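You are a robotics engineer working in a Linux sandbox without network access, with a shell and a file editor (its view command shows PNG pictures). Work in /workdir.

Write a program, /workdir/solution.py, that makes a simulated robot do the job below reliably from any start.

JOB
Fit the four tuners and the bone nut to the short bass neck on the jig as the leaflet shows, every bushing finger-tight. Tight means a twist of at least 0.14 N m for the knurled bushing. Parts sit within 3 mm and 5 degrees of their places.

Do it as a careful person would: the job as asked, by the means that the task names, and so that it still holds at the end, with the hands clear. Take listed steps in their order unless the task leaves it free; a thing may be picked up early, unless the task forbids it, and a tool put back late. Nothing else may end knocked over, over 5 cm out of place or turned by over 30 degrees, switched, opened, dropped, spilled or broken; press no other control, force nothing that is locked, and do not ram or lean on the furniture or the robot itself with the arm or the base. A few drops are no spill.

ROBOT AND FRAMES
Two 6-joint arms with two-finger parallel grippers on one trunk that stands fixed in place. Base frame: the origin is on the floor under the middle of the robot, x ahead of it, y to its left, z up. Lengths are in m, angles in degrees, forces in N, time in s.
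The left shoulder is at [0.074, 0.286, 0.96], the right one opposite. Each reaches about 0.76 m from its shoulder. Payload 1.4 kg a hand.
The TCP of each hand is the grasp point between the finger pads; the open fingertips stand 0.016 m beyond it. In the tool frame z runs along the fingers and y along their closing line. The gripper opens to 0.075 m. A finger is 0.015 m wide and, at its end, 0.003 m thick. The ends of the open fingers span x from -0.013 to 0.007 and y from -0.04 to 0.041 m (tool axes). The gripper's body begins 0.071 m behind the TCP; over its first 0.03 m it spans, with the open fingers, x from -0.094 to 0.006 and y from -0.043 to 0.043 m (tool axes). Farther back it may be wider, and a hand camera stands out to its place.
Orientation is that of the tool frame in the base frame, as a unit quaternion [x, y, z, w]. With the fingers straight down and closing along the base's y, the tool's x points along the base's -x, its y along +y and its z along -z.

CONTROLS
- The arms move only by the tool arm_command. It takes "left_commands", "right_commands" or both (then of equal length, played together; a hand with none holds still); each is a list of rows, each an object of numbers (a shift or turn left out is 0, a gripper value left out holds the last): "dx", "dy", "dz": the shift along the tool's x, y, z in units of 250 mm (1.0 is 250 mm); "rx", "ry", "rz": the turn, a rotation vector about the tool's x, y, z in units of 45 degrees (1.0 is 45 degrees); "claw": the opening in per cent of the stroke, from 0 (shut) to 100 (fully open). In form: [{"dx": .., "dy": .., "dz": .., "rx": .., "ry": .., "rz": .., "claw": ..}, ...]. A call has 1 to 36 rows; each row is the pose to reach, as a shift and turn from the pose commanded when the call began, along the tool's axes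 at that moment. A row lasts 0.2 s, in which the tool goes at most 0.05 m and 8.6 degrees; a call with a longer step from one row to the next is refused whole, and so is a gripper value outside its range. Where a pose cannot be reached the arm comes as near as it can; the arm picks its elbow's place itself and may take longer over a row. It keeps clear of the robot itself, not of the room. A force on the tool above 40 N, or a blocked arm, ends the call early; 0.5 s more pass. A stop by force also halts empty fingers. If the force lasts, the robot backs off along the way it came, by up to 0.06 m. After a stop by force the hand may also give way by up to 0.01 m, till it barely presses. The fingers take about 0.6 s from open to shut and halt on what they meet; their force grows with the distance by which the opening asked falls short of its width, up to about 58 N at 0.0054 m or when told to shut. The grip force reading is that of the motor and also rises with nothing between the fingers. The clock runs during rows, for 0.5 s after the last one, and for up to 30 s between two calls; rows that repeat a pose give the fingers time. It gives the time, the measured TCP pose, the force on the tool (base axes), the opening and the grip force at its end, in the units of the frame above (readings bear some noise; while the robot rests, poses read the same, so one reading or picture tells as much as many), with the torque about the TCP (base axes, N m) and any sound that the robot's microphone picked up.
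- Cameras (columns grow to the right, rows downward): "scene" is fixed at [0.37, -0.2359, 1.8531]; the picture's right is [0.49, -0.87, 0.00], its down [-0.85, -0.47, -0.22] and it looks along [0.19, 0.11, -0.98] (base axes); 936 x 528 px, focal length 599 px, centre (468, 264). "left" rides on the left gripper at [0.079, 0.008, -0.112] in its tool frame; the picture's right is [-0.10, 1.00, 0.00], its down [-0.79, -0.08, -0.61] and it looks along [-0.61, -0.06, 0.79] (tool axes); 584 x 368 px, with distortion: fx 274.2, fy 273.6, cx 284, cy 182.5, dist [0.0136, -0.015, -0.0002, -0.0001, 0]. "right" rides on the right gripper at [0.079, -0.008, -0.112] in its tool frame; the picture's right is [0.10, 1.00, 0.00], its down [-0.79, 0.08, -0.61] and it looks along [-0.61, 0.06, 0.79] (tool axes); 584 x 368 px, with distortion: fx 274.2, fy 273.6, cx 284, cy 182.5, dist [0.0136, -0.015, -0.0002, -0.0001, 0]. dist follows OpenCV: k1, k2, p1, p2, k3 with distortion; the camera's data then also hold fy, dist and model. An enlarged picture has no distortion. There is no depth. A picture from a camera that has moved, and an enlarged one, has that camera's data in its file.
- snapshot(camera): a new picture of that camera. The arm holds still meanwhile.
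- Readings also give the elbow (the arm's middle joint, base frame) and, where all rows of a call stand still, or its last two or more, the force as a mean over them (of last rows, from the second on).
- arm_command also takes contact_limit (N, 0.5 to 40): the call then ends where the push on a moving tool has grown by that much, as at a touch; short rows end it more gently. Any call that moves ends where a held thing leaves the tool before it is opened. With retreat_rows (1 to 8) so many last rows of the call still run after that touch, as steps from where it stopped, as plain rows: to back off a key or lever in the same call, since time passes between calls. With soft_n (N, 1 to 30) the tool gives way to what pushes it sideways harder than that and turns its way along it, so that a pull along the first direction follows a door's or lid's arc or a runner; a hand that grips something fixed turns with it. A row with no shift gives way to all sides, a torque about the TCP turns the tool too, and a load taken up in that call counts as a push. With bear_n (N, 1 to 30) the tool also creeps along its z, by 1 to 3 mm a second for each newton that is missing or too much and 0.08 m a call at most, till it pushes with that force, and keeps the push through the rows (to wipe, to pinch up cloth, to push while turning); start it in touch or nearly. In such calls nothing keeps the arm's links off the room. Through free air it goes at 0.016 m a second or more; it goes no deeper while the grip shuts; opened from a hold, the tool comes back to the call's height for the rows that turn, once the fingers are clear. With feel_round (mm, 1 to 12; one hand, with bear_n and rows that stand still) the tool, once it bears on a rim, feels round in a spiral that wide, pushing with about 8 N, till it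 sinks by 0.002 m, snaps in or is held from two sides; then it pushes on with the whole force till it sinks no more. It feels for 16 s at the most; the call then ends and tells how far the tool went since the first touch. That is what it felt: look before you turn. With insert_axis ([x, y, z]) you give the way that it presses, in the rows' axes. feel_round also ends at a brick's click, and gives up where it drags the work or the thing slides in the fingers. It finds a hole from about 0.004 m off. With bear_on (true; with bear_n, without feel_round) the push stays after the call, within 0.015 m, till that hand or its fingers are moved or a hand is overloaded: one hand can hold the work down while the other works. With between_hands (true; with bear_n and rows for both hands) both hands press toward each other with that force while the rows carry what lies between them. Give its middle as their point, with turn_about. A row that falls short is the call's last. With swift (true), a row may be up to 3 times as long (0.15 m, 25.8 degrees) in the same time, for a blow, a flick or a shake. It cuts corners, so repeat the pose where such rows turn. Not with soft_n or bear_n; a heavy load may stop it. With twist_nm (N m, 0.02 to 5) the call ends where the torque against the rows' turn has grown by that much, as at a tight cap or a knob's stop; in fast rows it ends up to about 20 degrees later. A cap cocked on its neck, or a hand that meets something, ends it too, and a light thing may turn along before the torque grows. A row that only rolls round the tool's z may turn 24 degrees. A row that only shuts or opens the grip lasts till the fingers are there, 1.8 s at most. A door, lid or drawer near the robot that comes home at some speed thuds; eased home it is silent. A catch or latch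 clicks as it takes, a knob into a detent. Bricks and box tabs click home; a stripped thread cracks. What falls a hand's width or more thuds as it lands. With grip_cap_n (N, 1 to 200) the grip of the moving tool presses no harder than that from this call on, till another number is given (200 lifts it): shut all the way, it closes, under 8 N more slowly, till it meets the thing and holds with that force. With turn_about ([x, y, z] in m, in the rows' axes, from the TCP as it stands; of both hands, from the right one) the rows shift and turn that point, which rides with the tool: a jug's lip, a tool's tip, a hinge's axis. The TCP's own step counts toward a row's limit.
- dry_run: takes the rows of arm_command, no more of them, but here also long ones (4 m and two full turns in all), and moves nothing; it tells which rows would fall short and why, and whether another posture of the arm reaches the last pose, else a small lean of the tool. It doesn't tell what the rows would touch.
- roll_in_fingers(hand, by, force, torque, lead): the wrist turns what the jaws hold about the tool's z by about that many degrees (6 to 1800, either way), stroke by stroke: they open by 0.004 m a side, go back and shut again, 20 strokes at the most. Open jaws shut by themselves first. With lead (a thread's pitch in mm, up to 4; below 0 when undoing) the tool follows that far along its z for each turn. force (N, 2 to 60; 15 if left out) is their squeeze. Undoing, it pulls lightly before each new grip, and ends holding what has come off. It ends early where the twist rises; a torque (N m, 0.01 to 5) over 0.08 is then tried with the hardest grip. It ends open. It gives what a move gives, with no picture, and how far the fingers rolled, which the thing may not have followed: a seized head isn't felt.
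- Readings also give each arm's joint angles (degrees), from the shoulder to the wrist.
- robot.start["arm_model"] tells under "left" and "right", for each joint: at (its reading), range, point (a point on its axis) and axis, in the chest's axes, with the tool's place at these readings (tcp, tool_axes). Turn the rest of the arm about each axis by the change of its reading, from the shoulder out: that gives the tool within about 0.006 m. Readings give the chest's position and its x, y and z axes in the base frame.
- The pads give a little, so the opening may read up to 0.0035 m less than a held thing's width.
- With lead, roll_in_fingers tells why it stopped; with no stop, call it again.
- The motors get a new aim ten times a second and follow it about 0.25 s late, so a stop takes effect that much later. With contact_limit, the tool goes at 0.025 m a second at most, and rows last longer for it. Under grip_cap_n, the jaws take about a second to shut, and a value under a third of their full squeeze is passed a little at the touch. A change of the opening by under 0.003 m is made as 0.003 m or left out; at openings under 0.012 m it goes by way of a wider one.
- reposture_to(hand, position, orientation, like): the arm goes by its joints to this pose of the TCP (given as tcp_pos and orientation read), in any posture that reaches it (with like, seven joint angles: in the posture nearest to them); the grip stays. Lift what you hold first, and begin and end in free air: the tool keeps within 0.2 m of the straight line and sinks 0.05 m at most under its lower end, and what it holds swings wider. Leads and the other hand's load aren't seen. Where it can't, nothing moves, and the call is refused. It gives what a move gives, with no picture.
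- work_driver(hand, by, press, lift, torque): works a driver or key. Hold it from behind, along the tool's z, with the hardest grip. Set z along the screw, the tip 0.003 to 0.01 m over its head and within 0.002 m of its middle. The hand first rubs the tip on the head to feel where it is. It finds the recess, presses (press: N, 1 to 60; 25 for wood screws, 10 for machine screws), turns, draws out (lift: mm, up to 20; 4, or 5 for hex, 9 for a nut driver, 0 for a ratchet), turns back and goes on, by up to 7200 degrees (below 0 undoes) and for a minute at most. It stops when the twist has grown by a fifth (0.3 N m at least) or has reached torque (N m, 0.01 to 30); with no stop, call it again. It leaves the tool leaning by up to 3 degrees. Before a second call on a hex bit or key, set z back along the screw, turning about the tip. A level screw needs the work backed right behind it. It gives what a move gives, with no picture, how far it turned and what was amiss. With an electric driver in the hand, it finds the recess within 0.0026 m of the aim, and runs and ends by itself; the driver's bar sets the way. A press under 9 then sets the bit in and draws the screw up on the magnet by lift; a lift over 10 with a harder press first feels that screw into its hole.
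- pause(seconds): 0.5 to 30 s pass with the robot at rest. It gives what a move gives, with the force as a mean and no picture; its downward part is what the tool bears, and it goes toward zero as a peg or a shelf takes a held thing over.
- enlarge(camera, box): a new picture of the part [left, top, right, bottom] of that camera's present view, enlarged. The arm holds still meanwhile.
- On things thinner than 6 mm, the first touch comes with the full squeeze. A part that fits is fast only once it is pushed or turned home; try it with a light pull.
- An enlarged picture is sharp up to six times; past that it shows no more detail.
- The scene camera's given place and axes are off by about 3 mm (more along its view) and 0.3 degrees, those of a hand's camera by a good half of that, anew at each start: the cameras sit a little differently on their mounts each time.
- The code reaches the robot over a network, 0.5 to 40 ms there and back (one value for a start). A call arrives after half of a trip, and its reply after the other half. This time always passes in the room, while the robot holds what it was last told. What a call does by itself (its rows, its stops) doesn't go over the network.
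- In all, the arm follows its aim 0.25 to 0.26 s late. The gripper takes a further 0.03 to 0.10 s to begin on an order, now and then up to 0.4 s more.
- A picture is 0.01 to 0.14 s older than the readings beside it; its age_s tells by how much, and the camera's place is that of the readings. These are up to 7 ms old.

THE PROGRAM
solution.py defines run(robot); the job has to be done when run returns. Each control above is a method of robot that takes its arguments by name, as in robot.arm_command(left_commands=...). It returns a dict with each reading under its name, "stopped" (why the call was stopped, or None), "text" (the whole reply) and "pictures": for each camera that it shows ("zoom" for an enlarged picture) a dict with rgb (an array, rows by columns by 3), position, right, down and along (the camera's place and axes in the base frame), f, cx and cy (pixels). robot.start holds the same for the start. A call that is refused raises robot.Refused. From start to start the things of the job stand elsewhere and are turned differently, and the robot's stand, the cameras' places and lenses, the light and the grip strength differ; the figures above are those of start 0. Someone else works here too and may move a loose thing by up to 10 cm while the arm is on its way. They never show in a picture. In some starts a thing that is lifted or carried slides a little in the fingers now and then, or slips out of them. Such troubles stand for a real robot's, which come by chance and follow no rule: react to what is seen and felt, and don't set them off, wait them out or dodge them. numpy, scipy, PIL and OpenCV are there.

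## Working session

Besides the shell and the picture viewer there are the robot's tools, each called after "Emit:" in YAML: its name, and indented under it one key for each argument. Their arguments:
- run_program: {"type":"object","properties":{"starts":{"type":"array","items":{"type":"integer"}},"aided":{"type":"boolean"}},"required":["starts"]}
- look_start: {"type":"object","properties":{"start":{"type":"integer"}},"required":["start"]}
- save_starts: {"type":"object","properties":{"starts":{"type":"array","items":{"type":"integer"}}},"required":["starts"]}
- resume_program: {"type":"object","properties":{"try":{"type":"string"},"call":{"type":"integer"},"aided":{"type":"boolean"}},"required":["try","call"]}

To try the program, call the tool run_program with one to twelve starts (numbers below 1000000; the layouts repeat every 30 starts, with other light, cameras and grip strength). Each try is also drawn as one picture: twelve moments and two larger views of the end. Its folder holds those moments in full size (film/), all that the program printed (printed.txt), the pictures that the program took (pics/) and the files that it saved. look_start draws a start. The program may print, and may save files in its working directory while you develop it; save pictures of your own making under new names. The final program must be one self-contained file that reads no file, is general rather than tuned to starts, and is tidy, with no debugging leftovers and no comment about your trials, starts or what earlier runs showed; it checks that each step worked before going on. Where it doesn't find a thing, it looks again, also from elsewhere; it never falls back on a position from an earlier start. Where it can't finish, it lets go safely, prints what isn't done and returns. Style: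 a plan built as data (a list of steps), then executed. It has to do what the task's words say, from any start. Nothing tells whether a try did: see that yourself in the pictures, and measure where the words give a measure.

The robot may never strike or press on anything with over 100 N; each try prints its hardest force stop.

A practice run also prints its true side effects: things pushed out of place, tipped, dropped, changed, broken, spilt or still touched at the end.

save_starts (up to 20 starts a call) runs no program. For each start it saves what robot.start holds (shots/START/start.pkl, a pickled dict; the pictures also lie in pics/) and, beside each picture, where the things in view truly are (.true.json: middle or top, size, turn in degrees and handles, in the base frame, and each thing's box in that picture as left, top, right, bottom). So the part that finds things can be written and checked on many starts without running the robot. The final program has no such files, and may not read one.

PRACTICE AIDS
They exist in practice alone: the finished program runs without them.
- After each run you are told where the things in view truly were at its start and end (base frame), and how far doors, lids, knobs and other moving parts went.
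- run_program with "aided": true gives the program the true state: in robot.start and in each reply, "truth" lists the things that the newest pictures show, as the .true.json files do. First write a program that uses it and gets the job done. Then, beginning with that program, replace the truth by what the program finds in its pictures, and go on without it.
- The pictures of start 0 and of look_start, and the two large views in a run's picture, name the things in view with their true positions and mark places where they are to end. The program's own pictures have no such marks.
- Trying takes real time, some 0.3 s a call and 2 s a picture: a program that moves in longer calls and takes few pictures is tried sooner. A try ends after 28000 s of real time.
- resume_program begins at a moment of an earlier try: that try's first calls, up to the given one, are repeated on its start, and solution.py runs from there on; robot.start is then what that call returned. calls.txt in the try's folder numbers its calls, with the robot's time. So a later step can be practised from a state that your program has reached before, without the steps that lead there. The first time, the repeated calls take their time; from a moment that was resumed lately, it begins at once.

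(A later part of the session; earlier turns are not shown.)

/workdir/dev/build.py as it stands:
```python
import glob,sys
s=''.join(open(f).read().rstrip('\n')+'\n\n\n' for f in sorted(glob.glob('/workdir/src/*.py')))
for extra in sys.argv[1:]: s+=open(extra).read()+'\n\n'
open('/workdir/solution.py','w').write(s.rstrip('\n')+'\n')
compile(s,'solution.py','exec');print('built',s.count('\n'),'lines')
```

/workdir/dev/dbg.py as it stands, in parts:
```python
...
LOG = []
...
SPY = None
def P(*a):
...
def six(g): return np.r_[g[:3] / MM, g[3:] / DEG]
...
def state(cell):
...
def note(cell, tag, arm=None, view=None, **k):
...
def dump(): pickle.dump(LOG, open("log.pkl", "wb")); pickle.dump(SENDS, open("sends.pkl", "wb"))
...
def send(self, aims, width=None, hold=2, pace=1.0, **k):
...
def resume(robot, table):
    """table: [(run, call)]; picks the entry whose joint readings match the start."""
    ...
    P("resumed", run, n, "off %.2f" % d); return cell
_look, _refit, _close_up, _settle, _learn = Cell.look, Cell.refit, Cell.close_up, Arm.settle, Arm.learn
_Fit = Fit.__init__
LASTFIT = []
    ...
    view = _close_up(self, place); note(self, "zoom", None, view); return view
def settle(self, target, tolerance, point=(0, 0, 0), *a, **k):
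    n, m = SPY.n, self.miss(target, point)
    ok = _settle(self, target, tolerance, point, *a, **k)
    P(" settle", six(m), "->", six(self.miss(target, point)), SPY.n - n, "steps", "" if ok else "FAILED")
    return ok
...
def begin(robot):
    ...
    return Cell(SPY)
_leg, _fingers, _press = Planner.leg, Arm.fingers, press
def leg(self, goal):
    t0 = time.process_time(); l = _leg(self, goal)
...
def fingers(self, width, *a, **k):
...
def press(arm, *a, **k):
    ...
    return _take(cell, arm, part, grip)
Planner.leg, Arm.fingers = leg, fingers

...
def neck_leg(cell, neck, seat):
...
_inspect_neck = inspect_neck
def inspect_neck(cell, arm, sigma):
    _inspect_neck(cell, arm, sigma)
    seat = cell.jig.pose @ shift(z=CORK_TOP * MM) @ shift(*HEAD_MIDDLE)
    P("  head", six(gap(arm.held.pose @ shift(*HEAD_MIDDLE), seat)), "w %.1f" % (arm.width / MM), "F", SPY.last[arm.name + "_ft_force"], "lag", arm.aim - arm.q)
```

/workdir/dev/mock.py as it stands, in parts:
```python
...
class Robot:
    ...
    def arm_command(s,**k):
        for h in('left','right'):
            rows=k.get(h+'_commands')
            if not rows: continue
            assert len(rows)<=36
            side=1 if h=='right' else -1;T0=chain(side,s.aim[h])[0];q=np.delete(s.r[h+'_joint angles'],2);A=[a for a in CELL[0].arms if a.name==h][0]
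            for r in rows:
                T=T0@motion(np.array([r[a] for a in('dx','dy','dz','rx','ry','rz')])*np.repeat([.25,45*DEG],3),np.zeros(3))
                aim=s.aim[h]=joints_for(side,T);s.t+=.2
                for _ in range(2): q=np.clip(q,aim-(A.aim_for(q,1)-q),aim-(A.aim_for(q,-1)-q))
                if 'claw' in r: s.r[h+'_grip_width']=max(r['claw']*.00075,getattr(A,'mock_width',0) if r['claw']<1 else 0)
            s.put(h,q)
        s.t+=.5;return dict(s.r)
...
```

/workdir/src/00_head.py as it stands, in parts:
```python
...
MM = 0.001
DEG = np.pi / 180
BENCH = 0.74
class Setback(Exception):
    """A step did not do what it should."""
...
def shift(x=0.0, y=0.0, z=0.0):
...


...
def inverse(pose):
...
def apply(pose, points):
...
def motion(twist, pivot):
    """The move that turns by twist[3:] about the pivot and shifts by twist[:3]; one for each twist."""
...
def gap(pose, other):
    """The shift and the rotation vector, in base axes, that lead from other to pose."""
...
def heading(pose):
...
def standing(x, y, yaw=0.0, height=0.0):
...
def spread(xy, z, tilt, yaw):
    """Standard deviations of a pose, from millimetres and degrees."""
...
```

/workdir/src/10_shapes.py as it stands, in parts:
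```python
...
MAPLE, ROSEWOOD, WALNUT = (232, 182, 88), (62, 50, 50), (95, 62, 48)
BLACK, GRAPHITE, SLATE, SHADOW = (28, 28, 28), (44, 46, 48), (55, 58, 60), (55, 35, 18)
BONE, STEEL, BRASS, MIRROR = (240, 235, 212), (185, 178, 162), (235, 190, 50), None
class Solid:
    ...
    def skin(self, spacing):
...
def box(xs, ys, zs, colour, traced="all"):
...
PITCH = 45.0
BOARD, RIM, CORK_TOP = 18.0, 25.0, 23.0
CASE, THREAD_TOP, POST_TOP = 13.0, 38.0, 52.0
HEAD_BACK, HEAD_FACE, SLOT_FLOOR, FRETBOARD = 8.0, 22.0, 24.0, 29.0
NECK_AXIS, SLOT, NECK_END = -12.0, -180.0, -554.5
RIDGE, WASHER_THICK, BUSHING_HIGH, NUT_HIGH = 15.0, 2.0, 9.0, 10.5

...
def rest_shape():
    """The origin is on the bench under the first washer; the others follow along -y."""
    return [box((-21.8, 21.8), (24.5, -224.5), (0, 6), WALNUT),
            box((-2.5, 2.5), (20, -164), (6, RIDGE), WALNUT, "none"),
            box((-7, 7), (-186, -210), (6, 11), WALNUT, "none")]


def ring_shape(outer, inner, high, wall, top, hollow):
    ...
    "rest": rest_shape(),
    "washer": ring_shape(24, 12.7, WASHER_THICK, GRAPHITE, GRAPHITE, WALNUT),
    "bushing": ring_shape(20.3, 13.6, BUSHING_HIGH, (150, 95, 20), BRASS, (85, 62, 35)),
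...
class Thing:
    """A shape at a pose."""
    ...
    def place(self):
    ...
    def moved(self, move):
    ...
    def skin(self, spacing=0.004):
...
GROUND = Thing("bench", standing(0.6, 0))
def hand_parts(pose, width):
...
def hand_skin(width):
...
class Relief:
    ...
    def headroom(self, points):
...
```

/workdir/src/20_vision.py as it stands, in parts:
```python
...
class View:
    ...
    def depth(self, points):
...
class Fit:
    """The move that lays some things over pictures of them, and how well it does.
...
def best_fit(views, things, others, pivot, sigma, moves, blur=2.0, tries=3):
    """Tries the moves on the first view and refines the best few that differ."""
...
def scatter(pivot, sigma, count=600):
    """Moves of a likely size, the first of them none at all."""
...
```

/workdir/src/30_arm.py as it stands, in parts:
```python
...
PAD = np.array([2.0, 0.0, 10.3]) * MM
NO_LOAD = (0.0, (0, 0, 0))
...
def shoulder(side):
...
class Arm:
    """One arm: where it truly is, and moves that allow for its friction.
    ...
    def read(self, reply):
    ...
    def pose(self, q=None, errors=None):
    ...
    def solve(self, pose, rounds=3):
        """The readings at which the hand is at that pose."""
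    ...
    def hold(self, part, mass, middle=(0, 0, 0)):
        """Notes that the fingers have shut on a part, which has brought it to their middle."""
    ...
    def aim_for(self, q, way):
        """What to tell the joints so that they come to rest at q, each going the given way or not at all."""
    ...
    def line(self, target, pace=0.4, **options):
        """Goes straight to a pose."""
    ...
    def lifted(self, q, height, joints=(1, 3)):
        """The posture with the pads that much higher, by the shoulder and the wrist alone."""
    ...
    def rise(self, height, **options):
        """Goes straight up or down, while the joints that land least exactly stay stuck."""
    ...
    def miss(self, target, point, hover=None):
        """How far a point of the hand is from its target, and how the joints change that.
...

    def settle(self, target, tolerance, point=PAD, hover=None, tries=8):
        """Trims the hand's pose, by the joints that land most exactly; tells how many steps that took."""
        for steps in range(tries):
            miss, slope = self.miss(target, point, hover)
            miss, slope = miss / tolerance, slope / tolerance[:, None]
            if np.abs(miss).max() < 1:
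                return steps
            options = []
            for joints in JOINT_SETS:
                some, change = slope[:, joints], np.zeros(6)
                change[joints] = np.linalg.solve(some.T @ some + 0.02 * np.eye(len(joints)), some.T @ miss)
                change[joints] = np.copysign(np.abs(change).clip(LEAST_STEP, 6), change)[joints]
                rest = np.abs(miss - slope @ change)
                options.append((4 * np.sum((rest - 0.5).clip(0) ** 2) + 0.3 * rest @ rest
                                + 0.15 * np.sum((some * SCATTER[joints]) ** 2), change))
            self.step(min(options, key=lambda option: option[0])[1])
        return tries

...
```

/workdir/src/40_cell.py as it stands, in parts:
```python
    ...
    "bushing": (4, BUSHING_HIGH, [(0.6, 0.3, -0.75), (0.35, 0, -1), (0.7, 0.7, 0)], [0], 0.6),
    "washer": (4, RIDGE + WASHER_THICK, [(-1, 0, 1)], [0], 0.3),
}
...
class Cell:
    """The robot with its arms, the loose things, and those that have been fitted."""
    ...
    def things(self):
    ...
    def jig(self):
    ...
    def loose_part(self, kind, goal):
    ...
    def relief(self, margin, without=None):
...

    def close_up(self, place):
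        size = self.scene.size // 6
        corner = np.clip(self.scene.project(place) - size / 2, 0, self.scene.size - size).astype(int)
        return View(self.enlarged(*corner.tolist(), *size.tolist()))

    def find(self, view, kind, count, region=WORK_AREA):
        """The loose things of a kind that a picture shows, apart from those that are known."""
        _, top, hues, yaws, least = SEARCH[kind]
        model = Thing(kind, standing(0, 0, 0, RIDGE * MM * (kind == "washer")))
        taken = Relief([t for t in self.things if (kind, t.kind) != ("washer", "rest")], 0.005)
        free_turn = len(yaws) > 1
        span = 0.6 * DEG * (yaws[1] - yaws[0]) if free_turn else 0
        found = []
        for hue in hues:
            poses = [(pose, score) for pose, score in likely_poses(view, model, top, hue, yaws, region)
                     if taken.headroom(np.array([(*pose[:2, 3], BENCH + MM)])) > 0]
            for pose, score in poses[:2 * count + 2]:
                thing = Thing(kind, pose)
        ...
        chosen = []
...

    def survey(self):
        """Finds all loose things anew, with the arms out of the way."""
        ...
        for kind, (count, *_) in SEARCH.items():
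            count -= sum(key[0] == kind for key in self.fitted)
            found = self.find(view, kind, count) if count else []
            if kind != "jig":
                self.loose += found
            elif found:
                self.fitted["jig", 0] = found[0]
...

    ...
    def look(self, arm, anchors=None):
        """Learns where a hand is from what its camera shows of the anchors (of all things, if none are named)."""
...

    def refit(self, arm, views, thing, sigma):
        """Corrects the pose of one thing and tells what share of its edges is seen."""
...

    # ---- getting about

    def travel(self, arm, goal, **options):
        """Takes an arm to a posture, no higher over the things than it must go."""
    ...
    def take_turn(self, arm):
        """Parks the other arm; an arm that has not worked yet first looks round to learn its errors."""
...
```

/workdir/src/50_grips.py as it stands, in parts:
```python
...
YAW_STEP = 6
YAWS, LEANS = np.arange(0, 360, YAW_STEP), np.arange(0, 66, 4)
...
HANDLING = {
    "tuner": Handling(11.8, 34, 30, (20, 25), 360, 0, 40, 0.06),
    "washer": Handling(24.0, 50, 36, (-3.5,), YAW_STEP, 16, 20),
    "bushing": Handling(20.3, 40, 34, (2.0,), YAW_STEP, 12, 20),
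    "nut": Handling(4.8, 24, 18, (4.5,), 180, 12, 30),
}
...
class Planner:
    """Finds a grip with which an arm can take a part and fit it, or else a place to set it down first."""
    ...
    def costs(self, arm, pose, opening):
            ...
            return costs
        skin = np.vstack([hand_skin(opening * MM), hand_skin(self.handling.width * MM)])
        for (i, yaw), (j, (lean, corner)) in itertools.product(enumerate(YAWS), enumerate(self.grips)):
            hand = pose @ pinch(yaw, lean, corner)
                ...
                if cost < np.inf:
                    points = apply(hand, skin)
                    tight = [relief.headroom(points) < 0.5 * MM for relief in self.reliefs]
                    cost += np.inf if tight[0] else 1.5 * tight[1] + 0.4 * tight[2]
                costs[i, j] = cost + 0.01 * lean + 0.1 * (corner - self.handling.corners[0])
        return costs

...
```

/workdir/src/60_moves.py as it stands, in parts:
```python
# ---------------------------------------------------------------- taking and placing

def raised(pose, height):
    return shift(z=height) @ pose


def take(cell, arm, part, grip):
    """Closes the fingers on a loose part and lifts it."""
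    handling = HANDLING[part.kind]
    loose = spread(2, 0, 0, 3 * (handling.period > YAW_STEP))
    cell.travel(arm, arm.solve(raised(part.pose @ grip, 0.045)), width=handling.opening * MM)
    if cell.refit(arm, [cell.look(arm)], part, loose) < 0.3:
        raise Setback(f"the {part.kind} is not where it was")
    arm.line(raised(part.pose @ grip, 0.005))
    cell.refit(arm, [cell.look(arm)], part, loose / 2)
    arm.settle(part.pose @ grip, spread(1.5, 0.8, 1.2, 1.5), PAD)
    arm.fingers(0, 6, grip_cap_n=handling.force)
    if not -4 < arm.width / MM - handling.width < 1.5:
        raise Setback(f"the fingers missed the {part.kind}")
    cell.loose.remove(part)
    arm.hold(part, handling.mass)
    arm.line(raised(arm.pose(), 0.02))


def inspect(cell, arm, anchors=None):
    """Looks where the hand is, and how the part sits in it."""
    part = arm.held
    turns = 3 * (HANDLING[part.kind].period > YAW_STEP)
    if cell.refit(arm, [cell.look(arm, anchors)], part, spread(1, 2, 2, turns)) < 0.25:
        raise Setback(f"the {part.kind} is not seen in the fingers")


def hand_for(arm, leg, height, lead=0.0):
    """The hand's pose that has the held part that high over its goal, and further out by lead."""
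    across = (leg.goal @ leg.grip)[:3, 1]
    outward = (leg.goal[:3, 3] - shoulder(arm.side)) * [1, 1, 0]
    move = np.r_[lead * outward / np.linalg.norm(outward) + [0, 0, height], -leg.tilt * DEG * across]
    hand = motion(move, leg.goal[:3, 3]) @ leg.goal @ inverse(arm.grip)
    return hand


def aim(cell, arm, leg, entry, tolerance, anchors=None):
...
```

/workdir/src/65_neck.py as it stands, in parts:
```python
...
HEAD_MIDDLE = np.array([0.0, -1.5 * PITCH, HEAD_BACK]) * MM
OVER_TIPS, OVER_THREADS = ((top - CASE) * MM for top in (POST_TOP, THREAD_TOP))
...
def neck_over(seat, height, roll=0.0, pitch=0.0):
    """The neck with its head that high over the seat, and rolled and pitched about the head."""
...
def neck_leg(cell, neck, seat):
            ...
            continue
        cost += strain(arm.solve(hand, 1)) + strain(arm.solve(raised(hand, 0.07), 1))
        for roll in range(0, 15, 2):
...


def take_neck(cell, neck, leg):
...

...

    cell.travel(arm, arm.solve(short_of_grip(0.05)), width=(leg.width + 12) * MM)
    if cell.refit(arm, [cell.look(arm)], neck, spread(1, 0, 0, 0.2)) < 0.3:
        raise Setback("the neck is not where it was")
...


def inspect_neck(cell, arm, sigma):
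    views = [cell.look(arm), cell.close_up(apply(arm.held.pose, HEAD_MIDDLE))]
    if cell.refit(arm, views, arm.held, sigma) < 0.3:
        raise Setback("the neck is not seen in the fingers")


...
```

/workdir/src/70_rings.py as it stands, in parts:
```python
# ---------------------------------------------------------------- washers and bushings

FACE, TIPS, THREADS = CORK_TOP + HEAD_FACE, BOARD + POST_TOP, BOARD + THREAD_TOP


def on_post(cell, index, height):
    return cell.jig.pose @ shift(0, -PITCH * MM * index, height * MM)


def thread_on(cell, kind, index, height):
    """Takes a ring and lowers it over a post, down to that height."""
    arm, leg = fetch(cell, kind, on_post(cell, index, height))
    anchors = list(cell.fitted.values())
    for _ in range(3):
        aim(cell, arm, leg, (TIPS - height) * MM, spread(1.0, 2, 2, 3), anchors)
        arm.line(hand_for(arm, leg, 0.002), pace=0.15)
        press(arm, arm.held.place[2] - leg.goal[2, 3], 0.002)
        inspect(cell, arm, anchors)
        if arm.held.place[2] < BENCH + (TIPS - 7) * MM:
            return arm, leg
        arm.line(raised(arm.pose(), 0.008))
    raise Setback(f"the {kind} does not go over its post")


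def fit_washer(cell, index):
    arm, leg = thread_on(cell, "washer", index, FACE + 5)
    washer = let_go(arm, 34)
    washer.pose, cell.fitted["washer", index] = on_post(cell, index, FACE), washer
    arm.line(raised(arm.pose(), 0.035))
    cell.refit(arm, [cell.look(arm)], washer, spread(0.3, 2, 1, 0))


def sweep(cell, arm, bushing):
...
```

View /tmp/a.png

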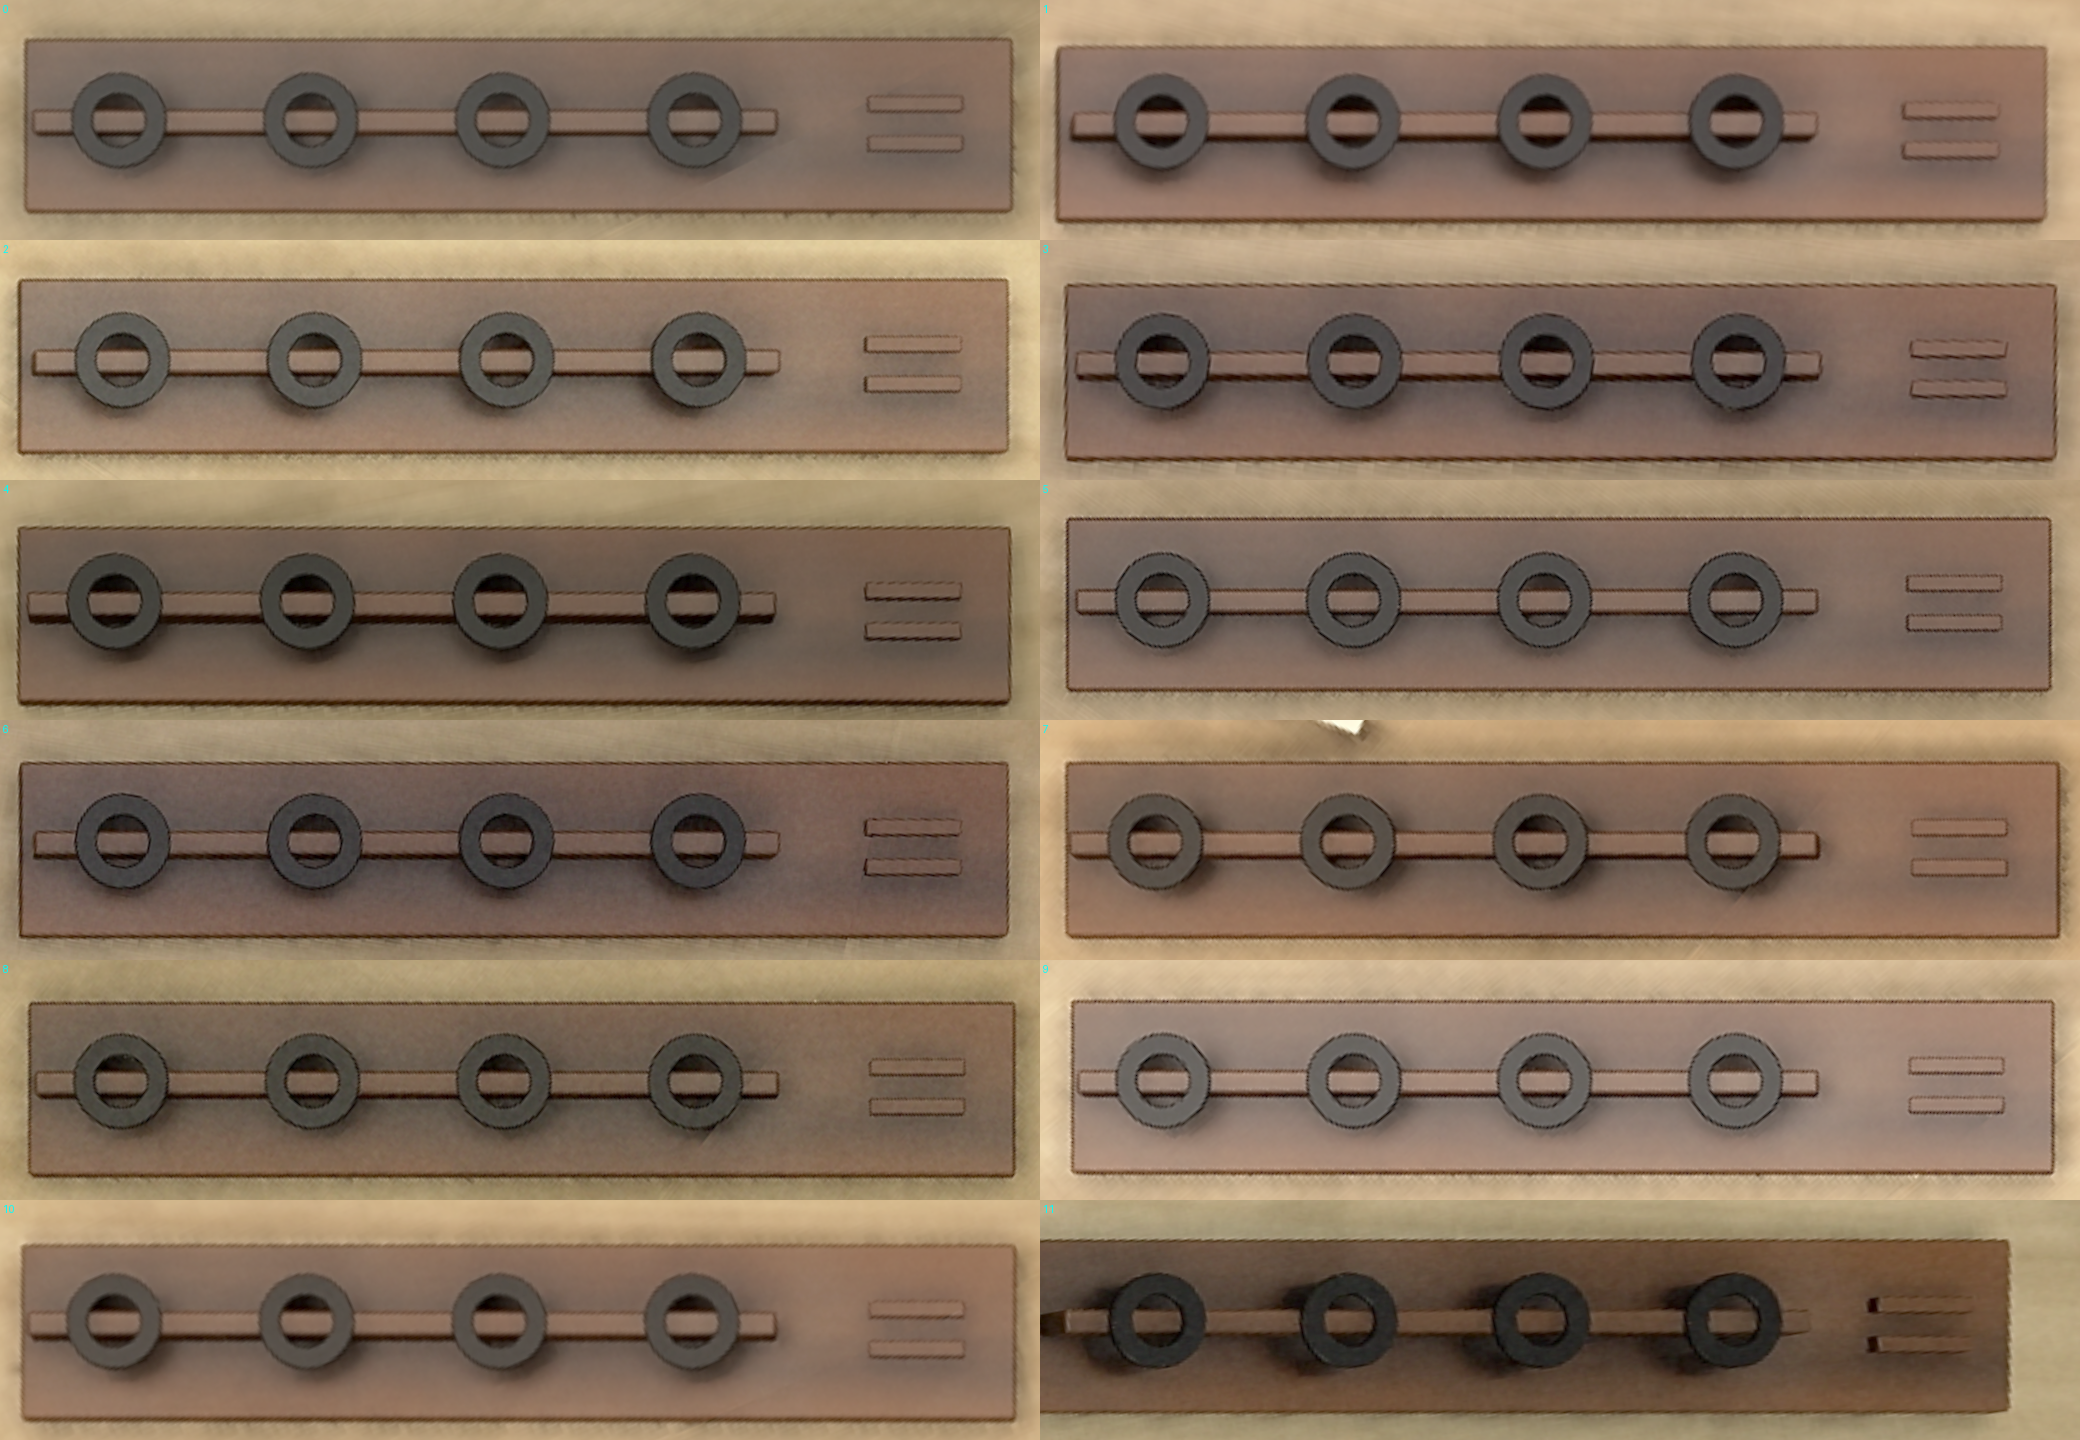

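```bash
cd /workdir; python - <<'EOF'
p='src/10_shapes.py'; s=open(p).read()
s=s.replace("(28, 28, 28), (44, 46, 48)","(28, 28, 28), (35, 35, 35)").replace("ring_shape(24, 12.7,","ring_shape(24, 13.3,")
s=s.replace("RIDGE, WASHER_THICK,","RIDGE, SEAT_PITCH, WASHER_THICK,").replace("= 15.0, 2.0, 9.0, 10.5","= 15.0, 48.0, 2.0, 9.0, 10.5")
s=s.replace('box((-2.5, 2.5), (20, -164), (6, RIDGE), WALNUT, "none")','box((-3, 3), (21, -165), (6, RIDGE), WALNUT, "none")')
open(p,'w').write(s)

p='src/40_cell.py'; s=open(p).read()
s=s.replace('''"washer": (4, RIDGE + WASHER_THICK, [(-1, 0, 1)], [0], 0.3),''','''"washer": (4, WASHER_THICK, [(-0.6, -0.4, -0.1)], [0], 0.5),''')
s=s.replace('''model = Thing(kind, standing(0, 0, 0, RIDGE * MM * (kind == "washer")))''','''model = Thing(kind, standing(0, 0))''')
s=s.replace('''    def survey(self):''','''    def seated_washers(self, view, rest):
        """The washers that lie in their seats on the rest's ridge."""
        seats = [Thing("washer", rest.pose @ shift(0, -SEAT_PITCH * MM * i, RIDGE * MM)) for i in range(4)]
        fits = [Fit([view], [seat], [rest, GROUND], seat.place, spread(1.5, 0, 0, 0), (2, 1.5)) for seat in seats]
        return [seat.moved(fit.move) for seat, fit in zip(seats, fits) if fit.quality > 0.3]

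    def survey(self):''')
s=s.replace('''            count -= sum(key[0] == kind for key in self.fitted)
            found = self.find(view, kind, count) if count else []
            if kind != "jig":
                self.loose += found
''','''            count -= sum(thing.kind == kind for thing in self.things)
            found = self.find(view, kind, count) if count > 0 else []
            if kind == "rest" and found:
                found += self.seated_washers(view, found[0])
            if kind != "jig":
                self.loose += found
''')
a=s.index('    def refit'); b=s.index('    # ---- getting about')
s=s[:a]+'''    def refit(self, arm, views, things, sigma):
        """Corrects the pose of some things that move as one, and tells what share of their edges is seen."""
        others = [t for t in self.things if t not in things] + hand_parts(arm.pose(), arm.width) + [GROUND]
        pivot = apply(arm.pose(), PAD) if arm.held in things else things[0].skin().mean(0)
        fit = best_fit(views, things, others, pivot, sigma, scatter(pivot, sigma))
        if fit.quality > 0.3:
            for thing in things:
                thing.pose = fit.move @ thing.pose
            if arm.held in things:
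                arm.grip = inverse(arm.pose()) @ arm.held.pose
        return fit.quality

'''+s[b:]
open(p,'w').write(s)

open('src/60_moves.py','w').write('''# ---------------------------------------------------------------- taking and placing

HOVER = 0.006


def locate(cell, arm, part):
    """Corrects a loose part's pose from the hand's camera; a washer on the rest goes with the rest."""
    rest = [t for t in cell.loose if t.kind == "rest" or (t.kind == "washer" and t.place[2] > BENCH + 0.01)]
    sigma = spread(3, 0, 0, 1 if part in rest else 4 * (HANDLING[part.kind].period > YAW_STEP))
    return cell.refit(arm, [cell.look(arm)], rest if part in rest else [part], sigma) > 0.3


def shut(arm, kind):
    """Closes the fingers and tells whether they are as far apart as that kind of part is wide."""
    handling = HANDLING[kind]
    arm.fingers(max(handling.width - 7, 0) * MM, 6, grip_cap_n=handling.force)
    return -3.5 < arm.width / MM - handling.width < 1.5


def take(cell, arm, part, grip):
    """Closes the fingers on a loose part and lifts it."""
    handling = HANDLING[part.kind]

    def above(height):
        return arm.lifted(arm.solve(part.pose @ grip), height)

    cell.travel(arm, above(0.045), width=handling.opening * MM)
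    if not locate(cell, arm, part):
        raise Setback(f"the {part.kind} is not where it was")
    arm.settle(arm.pose(above(0.045)), spread(2.5, 10, 2, 2))
    arm.rise(apply(part.pose @ grip, PAD)[2] + 0.004 - apply(arm.pose(), PAD)[2])
    locate(cell, arm, part)
    arm.settle(part.pose @ grip, spread(1.3, 1.0, 1.5, 1.5))
    if not shut(arm, part.kind):
        raise Setback(f"the fingers missed the {part.kind}")
    cell.loose.remove(part)
    arm.hold(part, handling.mass)
    arm.rise(0.02)


def inspect(cell, arm, anchors=None):
    """Looks where the hand is, and how the part sits in it."""
    part = arm.held
    turns = 3 * (HANDLING[part.kind].period > YAW_STEP)
    if cell.refit(arm, [cell.look(arm, anchors)], [part], spread(1, 2, 2, turns)) < 0.25:
        raise Setback(f"the {part.kind} is not seen in the fingers")


def hand_for(arm, leg, height, lead=0.0):
    """The hand's pose that has the held part that high over its goal, and further out by lead."""
    across = (leg.goal @ leg.grip)[:3, 1]
    outward = (leg.goal[:3, 3] - shoulder(arm.side)) * [1, 1, 0]
    move = np.r_[lead * outward / np.linalg.norm(outward) + [0, 0, height], -leg.tilt * DEG * across]
    return motion(move, leg.goal[:3, 3]) @ leg.goal @ inverse(arm.grip)


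def over_goal(arm, leg):
    return arm.held.place[2] - leg.goal[2, 3]


def line_up(cell, arm, leg, entry, tolerance, lead=0.0):
    """Looks and trims till a press will take the held part through its place's entry, that high over the goal."""
    for wider in (1, 1.2, 1.4, 1.6):
        inspect(cell, arm, list(cell.fitted.values()))
        if not arm.settle(hand_for(arm, leg, entry, lead), wider * tolerance, arm.grip[:3, 3], HOVER):
            return


def insert(cell, arm, leg, entry, depth, tolerance):
    """Carries the held part over its place and presses it in through the entry, by that depth."""
    cell.travel(arm, arm.lifted(arm.solve(hand_for(arm, leg, entry)), 0.024))
    for lead in (0.3, 0.3, -0.5, 1.1, -1.2, 1.8):
        line_up(cell, arm, leg, entry, tolerance, lead * MM)
        arm.press(over_goal(arm, leg) - entry + depth, 0.004)
        inspect(cell, arm, list(cell.fitted.values()))
        if over_goal(arm, leg) < entry - 0.55 * depth:
            return
        arm.rise(0.008)
    raise Setback(f"the {arm.held.kind} does not go into its place")


def let_go(arm, width):
    arm.load = NO_LOAD
    arm.send([arm.aim_for(arm.q, 0)], hold=1)
    arm.fingers(width * MM)
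    part, arm.held = arm.held, None
    return part


def leave_fitted(cell, arm, index, pose, height):
    """Lets go of the held part in its place, lifts the hand off it and looks how it lies."""
    part = let_go(arm, HANDLING[arm.held.kind].release)
    part.pose, cell.fitted[part.kind, index] = pose, part
    arm.rise(height)
    return part, cell.look(arm, [thing for thing in cell.fitted.values() if thing is not part])


def set_down(cell, arm, leg):
    """Puts the held part down on the bench."""
    cell.travel(arm, arm.lifted(arm.solve(hand_for(arm, leg, 0)), 0.02))
    inspect(cell, arm)
    arm.rise(0.004 - over_goal(arm, leg))
    arm.press(over_goal(arm, leg), 0.003)
    part = let_go(arm, HANDLING[arm.held.kind].opening)
    part.pose = standing(*part.place[:2], heading(part.pose), leg.goal[2, 3] - BENCH)
    cell.loose.append(part)
    arm.rise(0.035)


def fetch(cell, kind, goal):
    """Has an arm take a loose part of that kind, in a grip with which it can be fitted at the goal."""
    part = cell.loose_part(kind, goal)
    for _ in range(4):
        leg = Planner(cell, part).leg(goal)
        if not cell.take_turn(leg.arm):
            leg = Planner(cell, part).leg(goal)
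            cell.take_turn(leg.arm)
        take(cell, leg.arm, part, leg.grip)
        if leg.last:
            return leg.arm, leg
        set_down(cell, leg.arm, leg)
    raise Setback(f"no grip was found for the {kind}")


def on_post(cell, index, height):
    return cell.jig.pose @ shift(0, -PITCH * MM * index, height * MM)


def fit_tuner(cell, index):
    arm, leg = fetch(cell, "tuner", on_post(cell, index, BOARD))
    insert(cell, arm, leg, (RIM - BOARD) * MM, (RIM - BOARD) * MM, spread(0.5, 3.5, 1.3, 1.0))
    tuner, view = leave_fitted(cell, arm, index, leg.goal, 0.04)
    cell.refit(arm, [view], [tuner], spread(1, 1, 1, 2))
''')

p='src/65_neck.py'; s=open(p).read()
s=s.replace("raised(hand, 0.07)","shift(z=0.07) @ hand")
s=s.replace("[cell.look(arm)], neck, spread(1, 0, 0, 0.2)","[cell.look(arm)], [neck], spread(1, 0, 0, 0.2)").replace("views, arm.held, sigma","views, [arm.held], sigma")
s=s.replace(", PAD)\n",")\n")
a=s.index('def inspect_neck')
s=s[:a]+'''def inspect_neck(cell, arm, sigma=spread(1, 1.5, 1, 0.4)):
    """Looks how the neck lies in the fingers, and tells how high its head is over its seat."""
    views = [cell.look(arm), cell.close_up(apply(arm.held.pose, HEAD_MIDDLE))]
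    if cell.refit(arm, views, [arm.held], sigma) < 0.3:
        raise Setback("the neck is not seen in the fingers")
    return apply(arm.held.pose, HEAD_MIDDLE)[2] - BENCH - (BOARD + CASE) * MM


def thread_neck(cell, arm, leg):
    """Starts the head's holes on the four posts."""
    for _ in range(4):
        for wider in (1, 1.1, 1.2, 1.4, 1.6):
            inspect_neck(cell, arm)
            entry = neck_over(leg.goal, OVER_TIPS, leg.tilt, 1.0) @ inverse(arm.grip)
            if not arm.settle(entry, wider * spread(0.9, 5, 1.5, 0.5), apply(arm.grip, HEAD_MIDDLE), 0.01, 5):
                break
        arm.press(apply(arm.held.pose, HEAD_MIDDLE)[2] - apply(entry @ arm.grip, HEAD_MIDDLE)[2] + 0.013)
        if inspect_neck(cell, arm) < OVER_TIPS - 0.005:
            return
        arm.rise(0.02)
    raise Setback("the neck does not go over the posts")


def fit_neck(cell, _):
    seat = cell.jig.pose @ shift(z=CORK_TOP * MM)
    neck = cell.loose_part("neck", seat)
    leg = neck_leg(cell, neck, seat)
    if not cell.take_turn(leg.arm):
        leg = neck_leg(cell, neck, seat)
        cell.take_turn(leg.arm)
    arm, lying = leg.arm, neck.pose
    take_neck(cell, neck, leg)
    for height in (0.025, CORK_TOP * MM + OVER_TIPS + 0.02):
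        arm.line(shift(z=height) @ lying @ inverse(arm.grip))
        inspect_neck(cell, arm, spread(2, 3, 3, 1))
    arm.line(neck_over(seat, OVER_TIPS + 0.022, leg.tilt, 1.0) @ inverse(arm.grip))
    thread_neck(cell, arm, leg)
    if leg.tilt <= 2:
        arm.rise(-inspect_neck(cell, arm), pace=0.2)
        inspect_neck(cell, arm)
    let_go(arm, leg.width + 14)
    neck.pose, cell.fitted["neck", 0] = seat, neck
    inward = (seat @ leg.grip)[:3, 2] * [1, 0, 1]
    arm.line(shift(*(-0.05 * inward / np.linalg.norm(inward))) @ arm.pose())
    cell.refit(arm, [cell.look(arm)], [neck], spread(1, 3, 1, 0.5))
'''
open(p,'w').write(s)

open('src/70_rings.py','w').write('''# ---------------------------------------------------------------- washers and bushings

FACE, TIPS, THREADS = CORK_TOP + HEAD_FACE, BOARD + POST_TOP, BOARD + THREAD_TOP


def thread_on(cell, kind, index, height):
    """Takes a ring and lowers it over a post, down to that height."""
    arm, leg = fetch(cell, kind, on_post(cell, index, height))
    insert(cell, arm, leg, (TIPS - height) * MM, 0.006, spread(0.9, 3.5, 2.5, 4))
    arm.settle(hand_for(arm, leg, (THREADS - height) * MM), spread(0.7, 4, 3, 5), arm.grip[:3, 3], 0.004, 3)
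    arm.press(over_goal(arm, leg), 0.002)
    return arm, leg


def fit_washer(cell, index):
    arm, leg = thread_on(cell, "washer", index, FACE + 5)
    inspect(cell, arm, list(cell.fitted.values()))
    washer, view = leave_fitted(cell, arm, index, on_post(cell, index, FACE), 0.03)
    cell.refit(arm, [view], [washer], spread(0.3, 4, 1, 0))


def sweep(cell, arm, bushing):
    """The lean at which the hand can swing furthest round a post, and the headings that it passes."""
    planner = Planner(cell, bushing)
    costs, best = np.roll(planner.costs(arm, bushing.pose, planner.handling.release), len(YAWS) // 2, 0), (0, [])
    for (lean, _), column in zip(planner.grips, costs.T):
        for free, run in itertools.groupby(zip(YAWS - 180, column), lambda entry: entry[1] < 3.5):
            yaws = [yaw for yaw, _ in run]
            if free and len(yaws) > len(best[1]):
                best = lean, yaws[::-1]
    return best
''')

p='dev/dbg.py'; s=open(p).read()
a=s.index('def refit(self'); b=s.index('def close_up(self')
s=s[:a]+'''def refit(self, arm, views, things, *a, **k):
    thing = things[0]; before = thing.pose
    q = _refit(self, arm, views, things, *a, **k)
    P(" refit", thing.kind, six(gap(thing.pose, before)), "q %.2f n %d" % (q, LASTFIT[0].count), "at", (apply(inverse(self.jig.pose), thing.place)) / MM)
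    if LOG and LOG[-1]["n"] == SPY.n: LOG[-1]["after"] = state(self)
    return q
'''+s[b:]
a=s.index('def settle(self'); b=s.index('Cell.look, Cell.refit')
s=s[:a]+'''def settle(self, target, tolerance, point=PAD, hover=None, tries=8):
    m = self.miss(target, point, hover)[0]
    n = _settle(self, target, tolerance, point, hover, tries)
    P(" settle", six(m), *(("->", six(self.miss(target, point, hover)[0]), n, "steps", "FAILED" * (n == tries)) if n else ()))
    return n
'''+s[b:]
s=s.replace("Planner.leg, Arm.fingers, press\n","Planner.leg, Arm.fingers, Arm.press\n").replace("Planner.leg, Arm.fingers = leg, fingers","Planner.leg, Arm.fingers, Arm.press = leg, fingers, press")
s=s.replace('''def inspect_neck(cell, arm, sigma):
    _inspect_neck(cell, arm, sigma)''','''def inspect_neck(cell, arm, *a):
    h = _inspect_neck(cell, arm, *a)''').rstrip('\n')+'\n    return h\n'
open(p,'w').write(s)
p='dev/mock.py'; s=open(p).read()
s=s.replace("getattr(A,'mock_width',0) if r['claw']<1 else 0","getattr(A,'mock_width',0)")
open(p,'w').write(s)
EOF
cat > dev/e4.py <<'EOF'
def run(robot):
    cell = resume(robot, [("012_start1", 173), ("012_start0", 231)])
    try:
        if cell is None:
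            cell = begin(robot); cell.survey(); cell.take_turn(cell.arms[0])
            cell.loose = [t for t in cell.loose if t.kind != "tuner"]
            for i in range(4): cell.fitted["tuner", i] = Thing("tuner", cell.jig.pose @ shift(0, -.045 * i, .018))
        rest = [t for t in cell.loose if t.kind == "rest"][0]
        cell.loose = [t for t in cell.loose if t.kind != "washer"] + [Thing("washer", rest.pose @ shift(0, -.048 * i, .015)) for i in range(4)]
        fit_neck(cell, 0); note(cell, "step")
        for i in range(4):
            P("STEP washer", i); note(cell, "step"); fit_washer(cell, i)
        P("STEP bushing", 0); note(cell, "step")
        arm, leg = thread_on(cell, "bushing", 0, THREADS - 3)
        inspect(cell, arm, list(cell.fitted.values()))
        b, view = leave_fitted(cell, arm, 0, on_post(cell, 0, THREADS), 0.025)
        cell.refit(arm, [view], [b], spread(0.3, 4, 1, 0))
        P("sweep", sweep(cell, arm, b))
        note(cell, "step"); P("END")
    except Exception:
        traceback.print_exc()
    dump()
EOF
python dev/build.py dev/dbg.py dev/e4.py && timeout 500 python dev/mock.py 1 0 2>&1 | grep -v "fingers\|head" | tail -70
```

```text
built 1656 lines
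[5 13s] LEG neck left y -300 cant 20 lean -25 roll 2 width 44.2 cost 1.2 cpu 3.2
Traceback (most recent call last):
  File "/workdir/solution.py", line 1642, in run
    fit_neck(cell, 0); note(cell, "step")
    ~~~~~~~~^^^^^^^^^
  File "/workdir/solution.py", line 1425, in fit_neck
    take_neck(cell, neck, leg)
    ~~~~~~~~~^^^^^^^^^^^^^^^^^
  File "/workdir/solution.py", line 1383, in take_neck
    arm.settle(short_of_grip(0.025), spread(2, 3, 2, 2))
    ~~~~~~~~~~^^^^^^^^^^^^^^^^^^^^^^^^^^^^^^^^^^^^^^^^^^
  File "/workdir/solution.py", line 1595, in settle
    P(" settle", six(m), "->", six(self.miss(target, point)), SPY.n - n, "steps", "" if ok else "FAILED")
                 ~~~^^^
  File "/workdir/solution.py", line 1495, in six
    def six(g): return np.r_[g[:3] / MM, g[3:] / DEG]
                             ~~~~~~^~~~
TypeError: unsupported operand type(s) for /: 'tuple' and 'float'
mock 1 sim 18 s, cpu 4 s
[5 14s] LEG neck right y -285 cant 26 lean 35 roll 4 width 43.2 cost 2.7 cpu 4.5
[9 29s] LEG neck right y -285 cant 26 lean 35 roll 4 width 43.2 cost 2.7 cpu 4.4
Traceback (most recent call last):
  File "/workdir/solution.py", line 1642, in run
    fit_neck(cell, 0); note(cell, "step")
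    ~~~~~~~~^^^^^^^^^
  File "/workdir/solution.py", line 1425, in fit_neck
    take_neck(cell, neck, leg)
    ~~~~~~~~~^^^^^^^^^^^^^^^^^
  File "/workdir/solution.py", line 1383, in take_neck
    arm.settle(short_of_grip(0.025), spread(2, 3, 2, 2))
    ~~~~~~~~~~^^^^^^^^^^^^^^^^^^^^^^^^^^^^^^^^^^^^^^^^^^
  File "/workdir/solution.py", line 1595, in settle
    P(" settle", six(m), "->", six(self.miss(target, point)), SPY.n - n, "steps", "" if ok else "FAILED")
                 ~~~^^^
  File "/workdir/solution.py", line 1495, in six
    def six(g): return np.r_[g[:3] / MM, g[3:] / DEG]
                             ~~~~~~^~~~
TypeError: unsupported operand type(s) for /: 'tuple' and 'float'
mock 0 sim 35 s, cpu 9 s
```

```bash
cd /workdir; grep -n "^def \|^Cell\|^Arm\|^Planner" dev/dbg.py; sed -n 62,100p dev/dbg.py
```

```text
19:def P(*a):
22:def six(g): return np.r_[g[:3] / MM, g[3:] / DEG]
23:def pack(view):
25:def state(cell):
30:def restore(cell, st):
36:def note(cell, tag, arm=None, view=None, **k):
39:def dump(): pickle.dump(LOG, open("log.pkl", "wb")); pickle.dump(SENDS, open("sends.pkl", "wb"))
41:def send(self, aims, width=None, hold=2, pace=1.0, **k):
46:Arm.send = send
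47:def resume(robot, table):
65:def fit_init(self, *a, **k):
68:def look(self, arm, *a, **k):
80:def refit(self, arm, views, things, *a, **k):
86:def close_up(self, place):
88:def settle(self, target, tolerance, point=PAD, hover=None, tries=8):
93:Cell.look, Cell.refit, Cell.close_up, Arm.settle, Arm.learn
96:def fit_init(self, *a, **k):
99:def look(self, arm, *a, **k):
111:def refit(self, arm, views, things, *a, **k):
117:def close_up(self, place):
119:def settle(self, target, tolerance, point=(0, 0, 0), *a, **k):
124:Cell.look, Cell.refit, Cell.close_up, Arm.settle = look, refit, close_up, settle
125:def begin(robot):
130:def leg(self, goal):
135:def fingers(self, width, *a, **k):
138:def press(arm, *a, **k):
142:def take(cell, arm, part, grip):
145:Planner.leg, Arm.fingers, Arm.press = leg, fingers, press
148:def neck_leg(cell, neck, seat):
153:def inspect_neck(cell, arm, *a):
_look, _refit, _close_up, _settle, _learn = Cell.look, Cell.refit, Cell.close_up, Arm.settle, Arm.learn
_Fit = Fit.__init__
LASTFIT = []
def fit_init(self, *a, **k):
    _Fit(self, *a, **k); LASTFIT[:] = [self]
Fit.__init__ = fit_init
def look(self, arm, *a, **k):
    before, t0, hv = arm.pose() , time.process_time(), self.hand_view
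    seen = []
    self.hand_view = lambda arm: seen.append(hv(arm)) or seen[0]
    try:
        view = _look(self, arm, *a, **k)
    finally:
        del self.hand_view
        f = LASTFIT[0]
        P("look", arm.name[0], six(gap(arm.pose(), before)), "q %.2f n %d cpu %.1f" % (f.quality, f.count, time.process_time() - t0))
        note(self, "look", arm, seen[0])
    return view
def refit(self, arm, views, things, *a, **k):
    thing = things[0]; before = thing.pose
    q = _refit(self, arm, views, things, *a, **k)
    P(" refit", thing.kind, six(gap(thing.pose, before)), "q %.2f n %d" % (q, LASTFIT[0].count), "at", (apply(inverse(self.jig.pose), thing.place)) / MM)
    if LOG and LOG[-1]["n"] == SPY.n: LOG[-1]["after"] = state(self)
    return q
def close_up(self, place):
    view = _close_up(self, place); note(self, "zoom", None, view); return view
def settle(self, target, tolerance, point=PAD, hover=None, tries=8):
    m = self.miss(target, point, hover)[0]
    n = _settle(self, target, tolerance, point, hover, tries)
    P(" settle", six(m), *(("->", six(self.miss(target, point, hover)[0]), n, "steps", "FAILED" * (n == tries)) if n else ()))
    return n
Cell.look, Cell.refit, Cell.close_up, Arm.settle, Arm.learn
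_Fit = Fit.__init__
LASTFIT = []
def fit_init(self, *a, **k):
    _Fit(self, *a, **k); LASTFIT[:] = [self]
Fit.__init__ = fit_init
def look(self, arm, *a, **k):
    before, t0, hv = arm.pose() , time.process_time(), self.hand_view
```

```bash
cd /workdir; sed -i '93,123d' dev/dbg.py; python dev/build.py dev/dbg.py dev/e4.py && timeout 500 python dev/mock.py 1 0 2>&1 | grep "LEG\|mock\|FAIL\|rror\|line\|sweep" | cut -c1-150| tail -70
```

```text
built 1625 lines
[5 13s] LEG neck left y -300 cant 20 lean -25 roll 2 width 44.2 cost 1.2 cpu 3.0
[19 37s] LEG washer left 434,120 y-72 l36 -> 657,416 y-12 l36 tilt 0.0 last cost 3.0 cpu 1.3
[32 58s] LEG washer left 434,72 y-72 l32 -> 658,370 y0 l32 tilt 0.0 last cost 2.9 cpu 1.5
[45 81s] LEG washer left 434,24 y-72 l32 -> 658,326 y-12 l32 tilt 0.0 last cost 2.9 cpu 1.6
[58 103s] LEG washer left 435,-24 y-72 l32 -> 658,281 y-18 l32 tilt 0.0 last cost 2.9 cpu 1.6
[71 125s] LEG bushing left 500,-98 y-0 l36 -> 657,415 y0 l36 tilt 0.0 last cost 2.6 cpu 1.3
[84 149s] sweep (np.float64(56.0), [np.int64(66), np.int64(60), np.int64(54), np.int64(48), np.int64(42), np.int64(36), np.int64(30), np.int64(24), np
mock 1 sim 149 s, cpu 12 s
[5 14s] LEG neck right y -285 cant 26 lean 35 roll 4 width 43.2 cost 2.7 cpu 4.4
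[9 29s] LEG neck right y -285 cant 26 lean 35 roll 4 width 43.2 cost 2.7 cpu 4.5
[22 53s] LEG washer left 488,-120 y-70 l48 -> 703,169 y-30 l48 tilt 0.0 last cost 3.3 cpu 1.3
[36 83s] LEG washer left 490,-168 y-70 l48 -> 703,123 y-18 l48 tilt 0.0 last cost 3.3 cpu 1.3
[49 105s] LEG washer left 492,-215 y-70 l52 -> 702,79 y-24 l52 tilt 0.0 last cost 3.3 cpu 1.5
[63 128s] LEG washer right 495,-277 y80 l56 -> 702,28 y30 l56 tilt 8.0 last cost 4.4 cpu 1.4
[77 160s] LEG bushing right 515,-402 y78 l0 -> 444,-8 y78 l0 tilt 0 stage cost 5.9 cpu 2.3
[88 181s] LEG bushing left 437,-14 y-0 l48 -> 702,166 y-0 l48 tilt 0.0 last cost 2.9 cpu 1.6
[102 211s] sweep (np.float64(64.0), [np.int64(36), np.int64(30), np.int64(24), np.int64(18), np.int64(12), np.int64(6), np.int64(0), np.int64(-6), np.
mock 0 sim 212 s, cpu 21 s
```

```bash
cd /workdir; python - <<'EOF'
p='src/50_grips.py'; s=open(p).read()
s=s.replace('''        skin = np.vstack([hand_skin(opening * MM), hand_skin(self.handling.width * MM)])
''','''        opened, closed = hand_skin(opening * MM), hand_skin(self.handling.width * MM)
''')
s=s.replace('''                    points = apply(hand, skin)
                    tight = [relief.headroom(points) < 0.5 * MM for relief in self.reliefs]
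                    cost += np.inf if tight[0] else 1.5 * tight[1] + 0.4 * tight[2]
''','''                    points = apply(hand, opened)
                    tight = [relief.headroom(points) < 0.5 * MM for relief in self.reliefs]
                    blocked = tight[0] or self.reliefs[0].headroom(apply(hand, closed)) < 0.5 * MM
                    cost += np.inf if blocked else 1.5 * tight[1] + 0.4 * tight[2]
''')
open(p,'w').write(s)
EOF
python dev/build.py dev/dbg.py dev/e4.py
```

```text
built 1626 lines
```

Emit:
resume_program:
  try: "012_start1"
  call: 173

```text
start 1: the program ran to its end; ended at 481 s after 193 calls; force stops 0; side effects: none; picture: runs/018_start1/film.png
truly, at the start (base frame, m): short bass neck middle [0.529, 0.241, 0.754], turned -92.0 degrees; bone nut middle [0.488, -0.161, 0.745], turned 88.0 degrees; bass tuner middle [0.425, 0.506, 0.766], turned 176.0 degrees; washer middle [0.435, 0.116, 0.756], turned -90.0 degrees; bass tuner middle [0.426, 0.393, 0.766], turned -111.0 degrees; washer middle [0.436, 0.068, 0.756], turned -90.0 degrees; bass tuner middle [0.42, 0.318, 0.766], turned -69.0 degrees; washer middle [0.436, 0.02, 0.756], turned -90.0 degrees; bass tuner middle [0.416, 0.21, 0.766], turned 90.0 degrees; washer middle [0.436, -0.028, 0.756], turned -90.0 degrees; knurled bushing middle [0.407, -0.254, 0.744], turned 35.0 degrees; knurled bushing middle [0.504, -0.098, 0.744], turned -122.0 degrees; knurled bushing middle [0.375, -0.091, 0.744], turned 75.0 degrees; knurled bushing middle [0.642, -0.244, 0.744], turned 43.0 degrees; washer rest middle [0.436, 0.016, 0.747], turned -90.0 degrees; valve middle [0.518, -0.445, 0.793], turned -90.0 degrees
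truly, at the end (base frame, m): short bass neck middle [0.643, 0.151, 0.779], turned -90.0 degrees; bone nut middle [0.488, -0.161, 0.745], turned 88.0 degrees; bass tuner middle [0.68, 0.28, 0.784], turned -90.0 degrees; washer middle [0.66, 0.415, 0.787], turned -49.0 degrees; bass tuner middle [0.68, 0.415, 0.784], turned -89.0 degrees; washer middle [0.66, 0.37, 0.787], turned -48.0 degrees; bass tuner middle [0.68, 0.37, 0.784], turned -89.0 degrees; washer middle [0.66, 0.324, 0.787], turned -59.0 degrees; bass tuner middle [0.68, 0.325, 0.784], turned -90.0 degrees; washer middle [0.66, 0.28, 0.787], turned -59.0 degrees; knurled bushing middle [0.407, -0.254, 0.744], turned 35.0 degrees; knurled bushing middle [0.66, 0.415, 0.798], turned -125.0 degrees; knurled bushing middle [0.375, -0.091, 0.744], turned 75.0 degrees; knurled bushing middle [0.642, -0.244, 0.744], turned 43.0 degrees; tuner leaflet middle [0.86, 0.233, 0.873], turned -86.0 degrees
```

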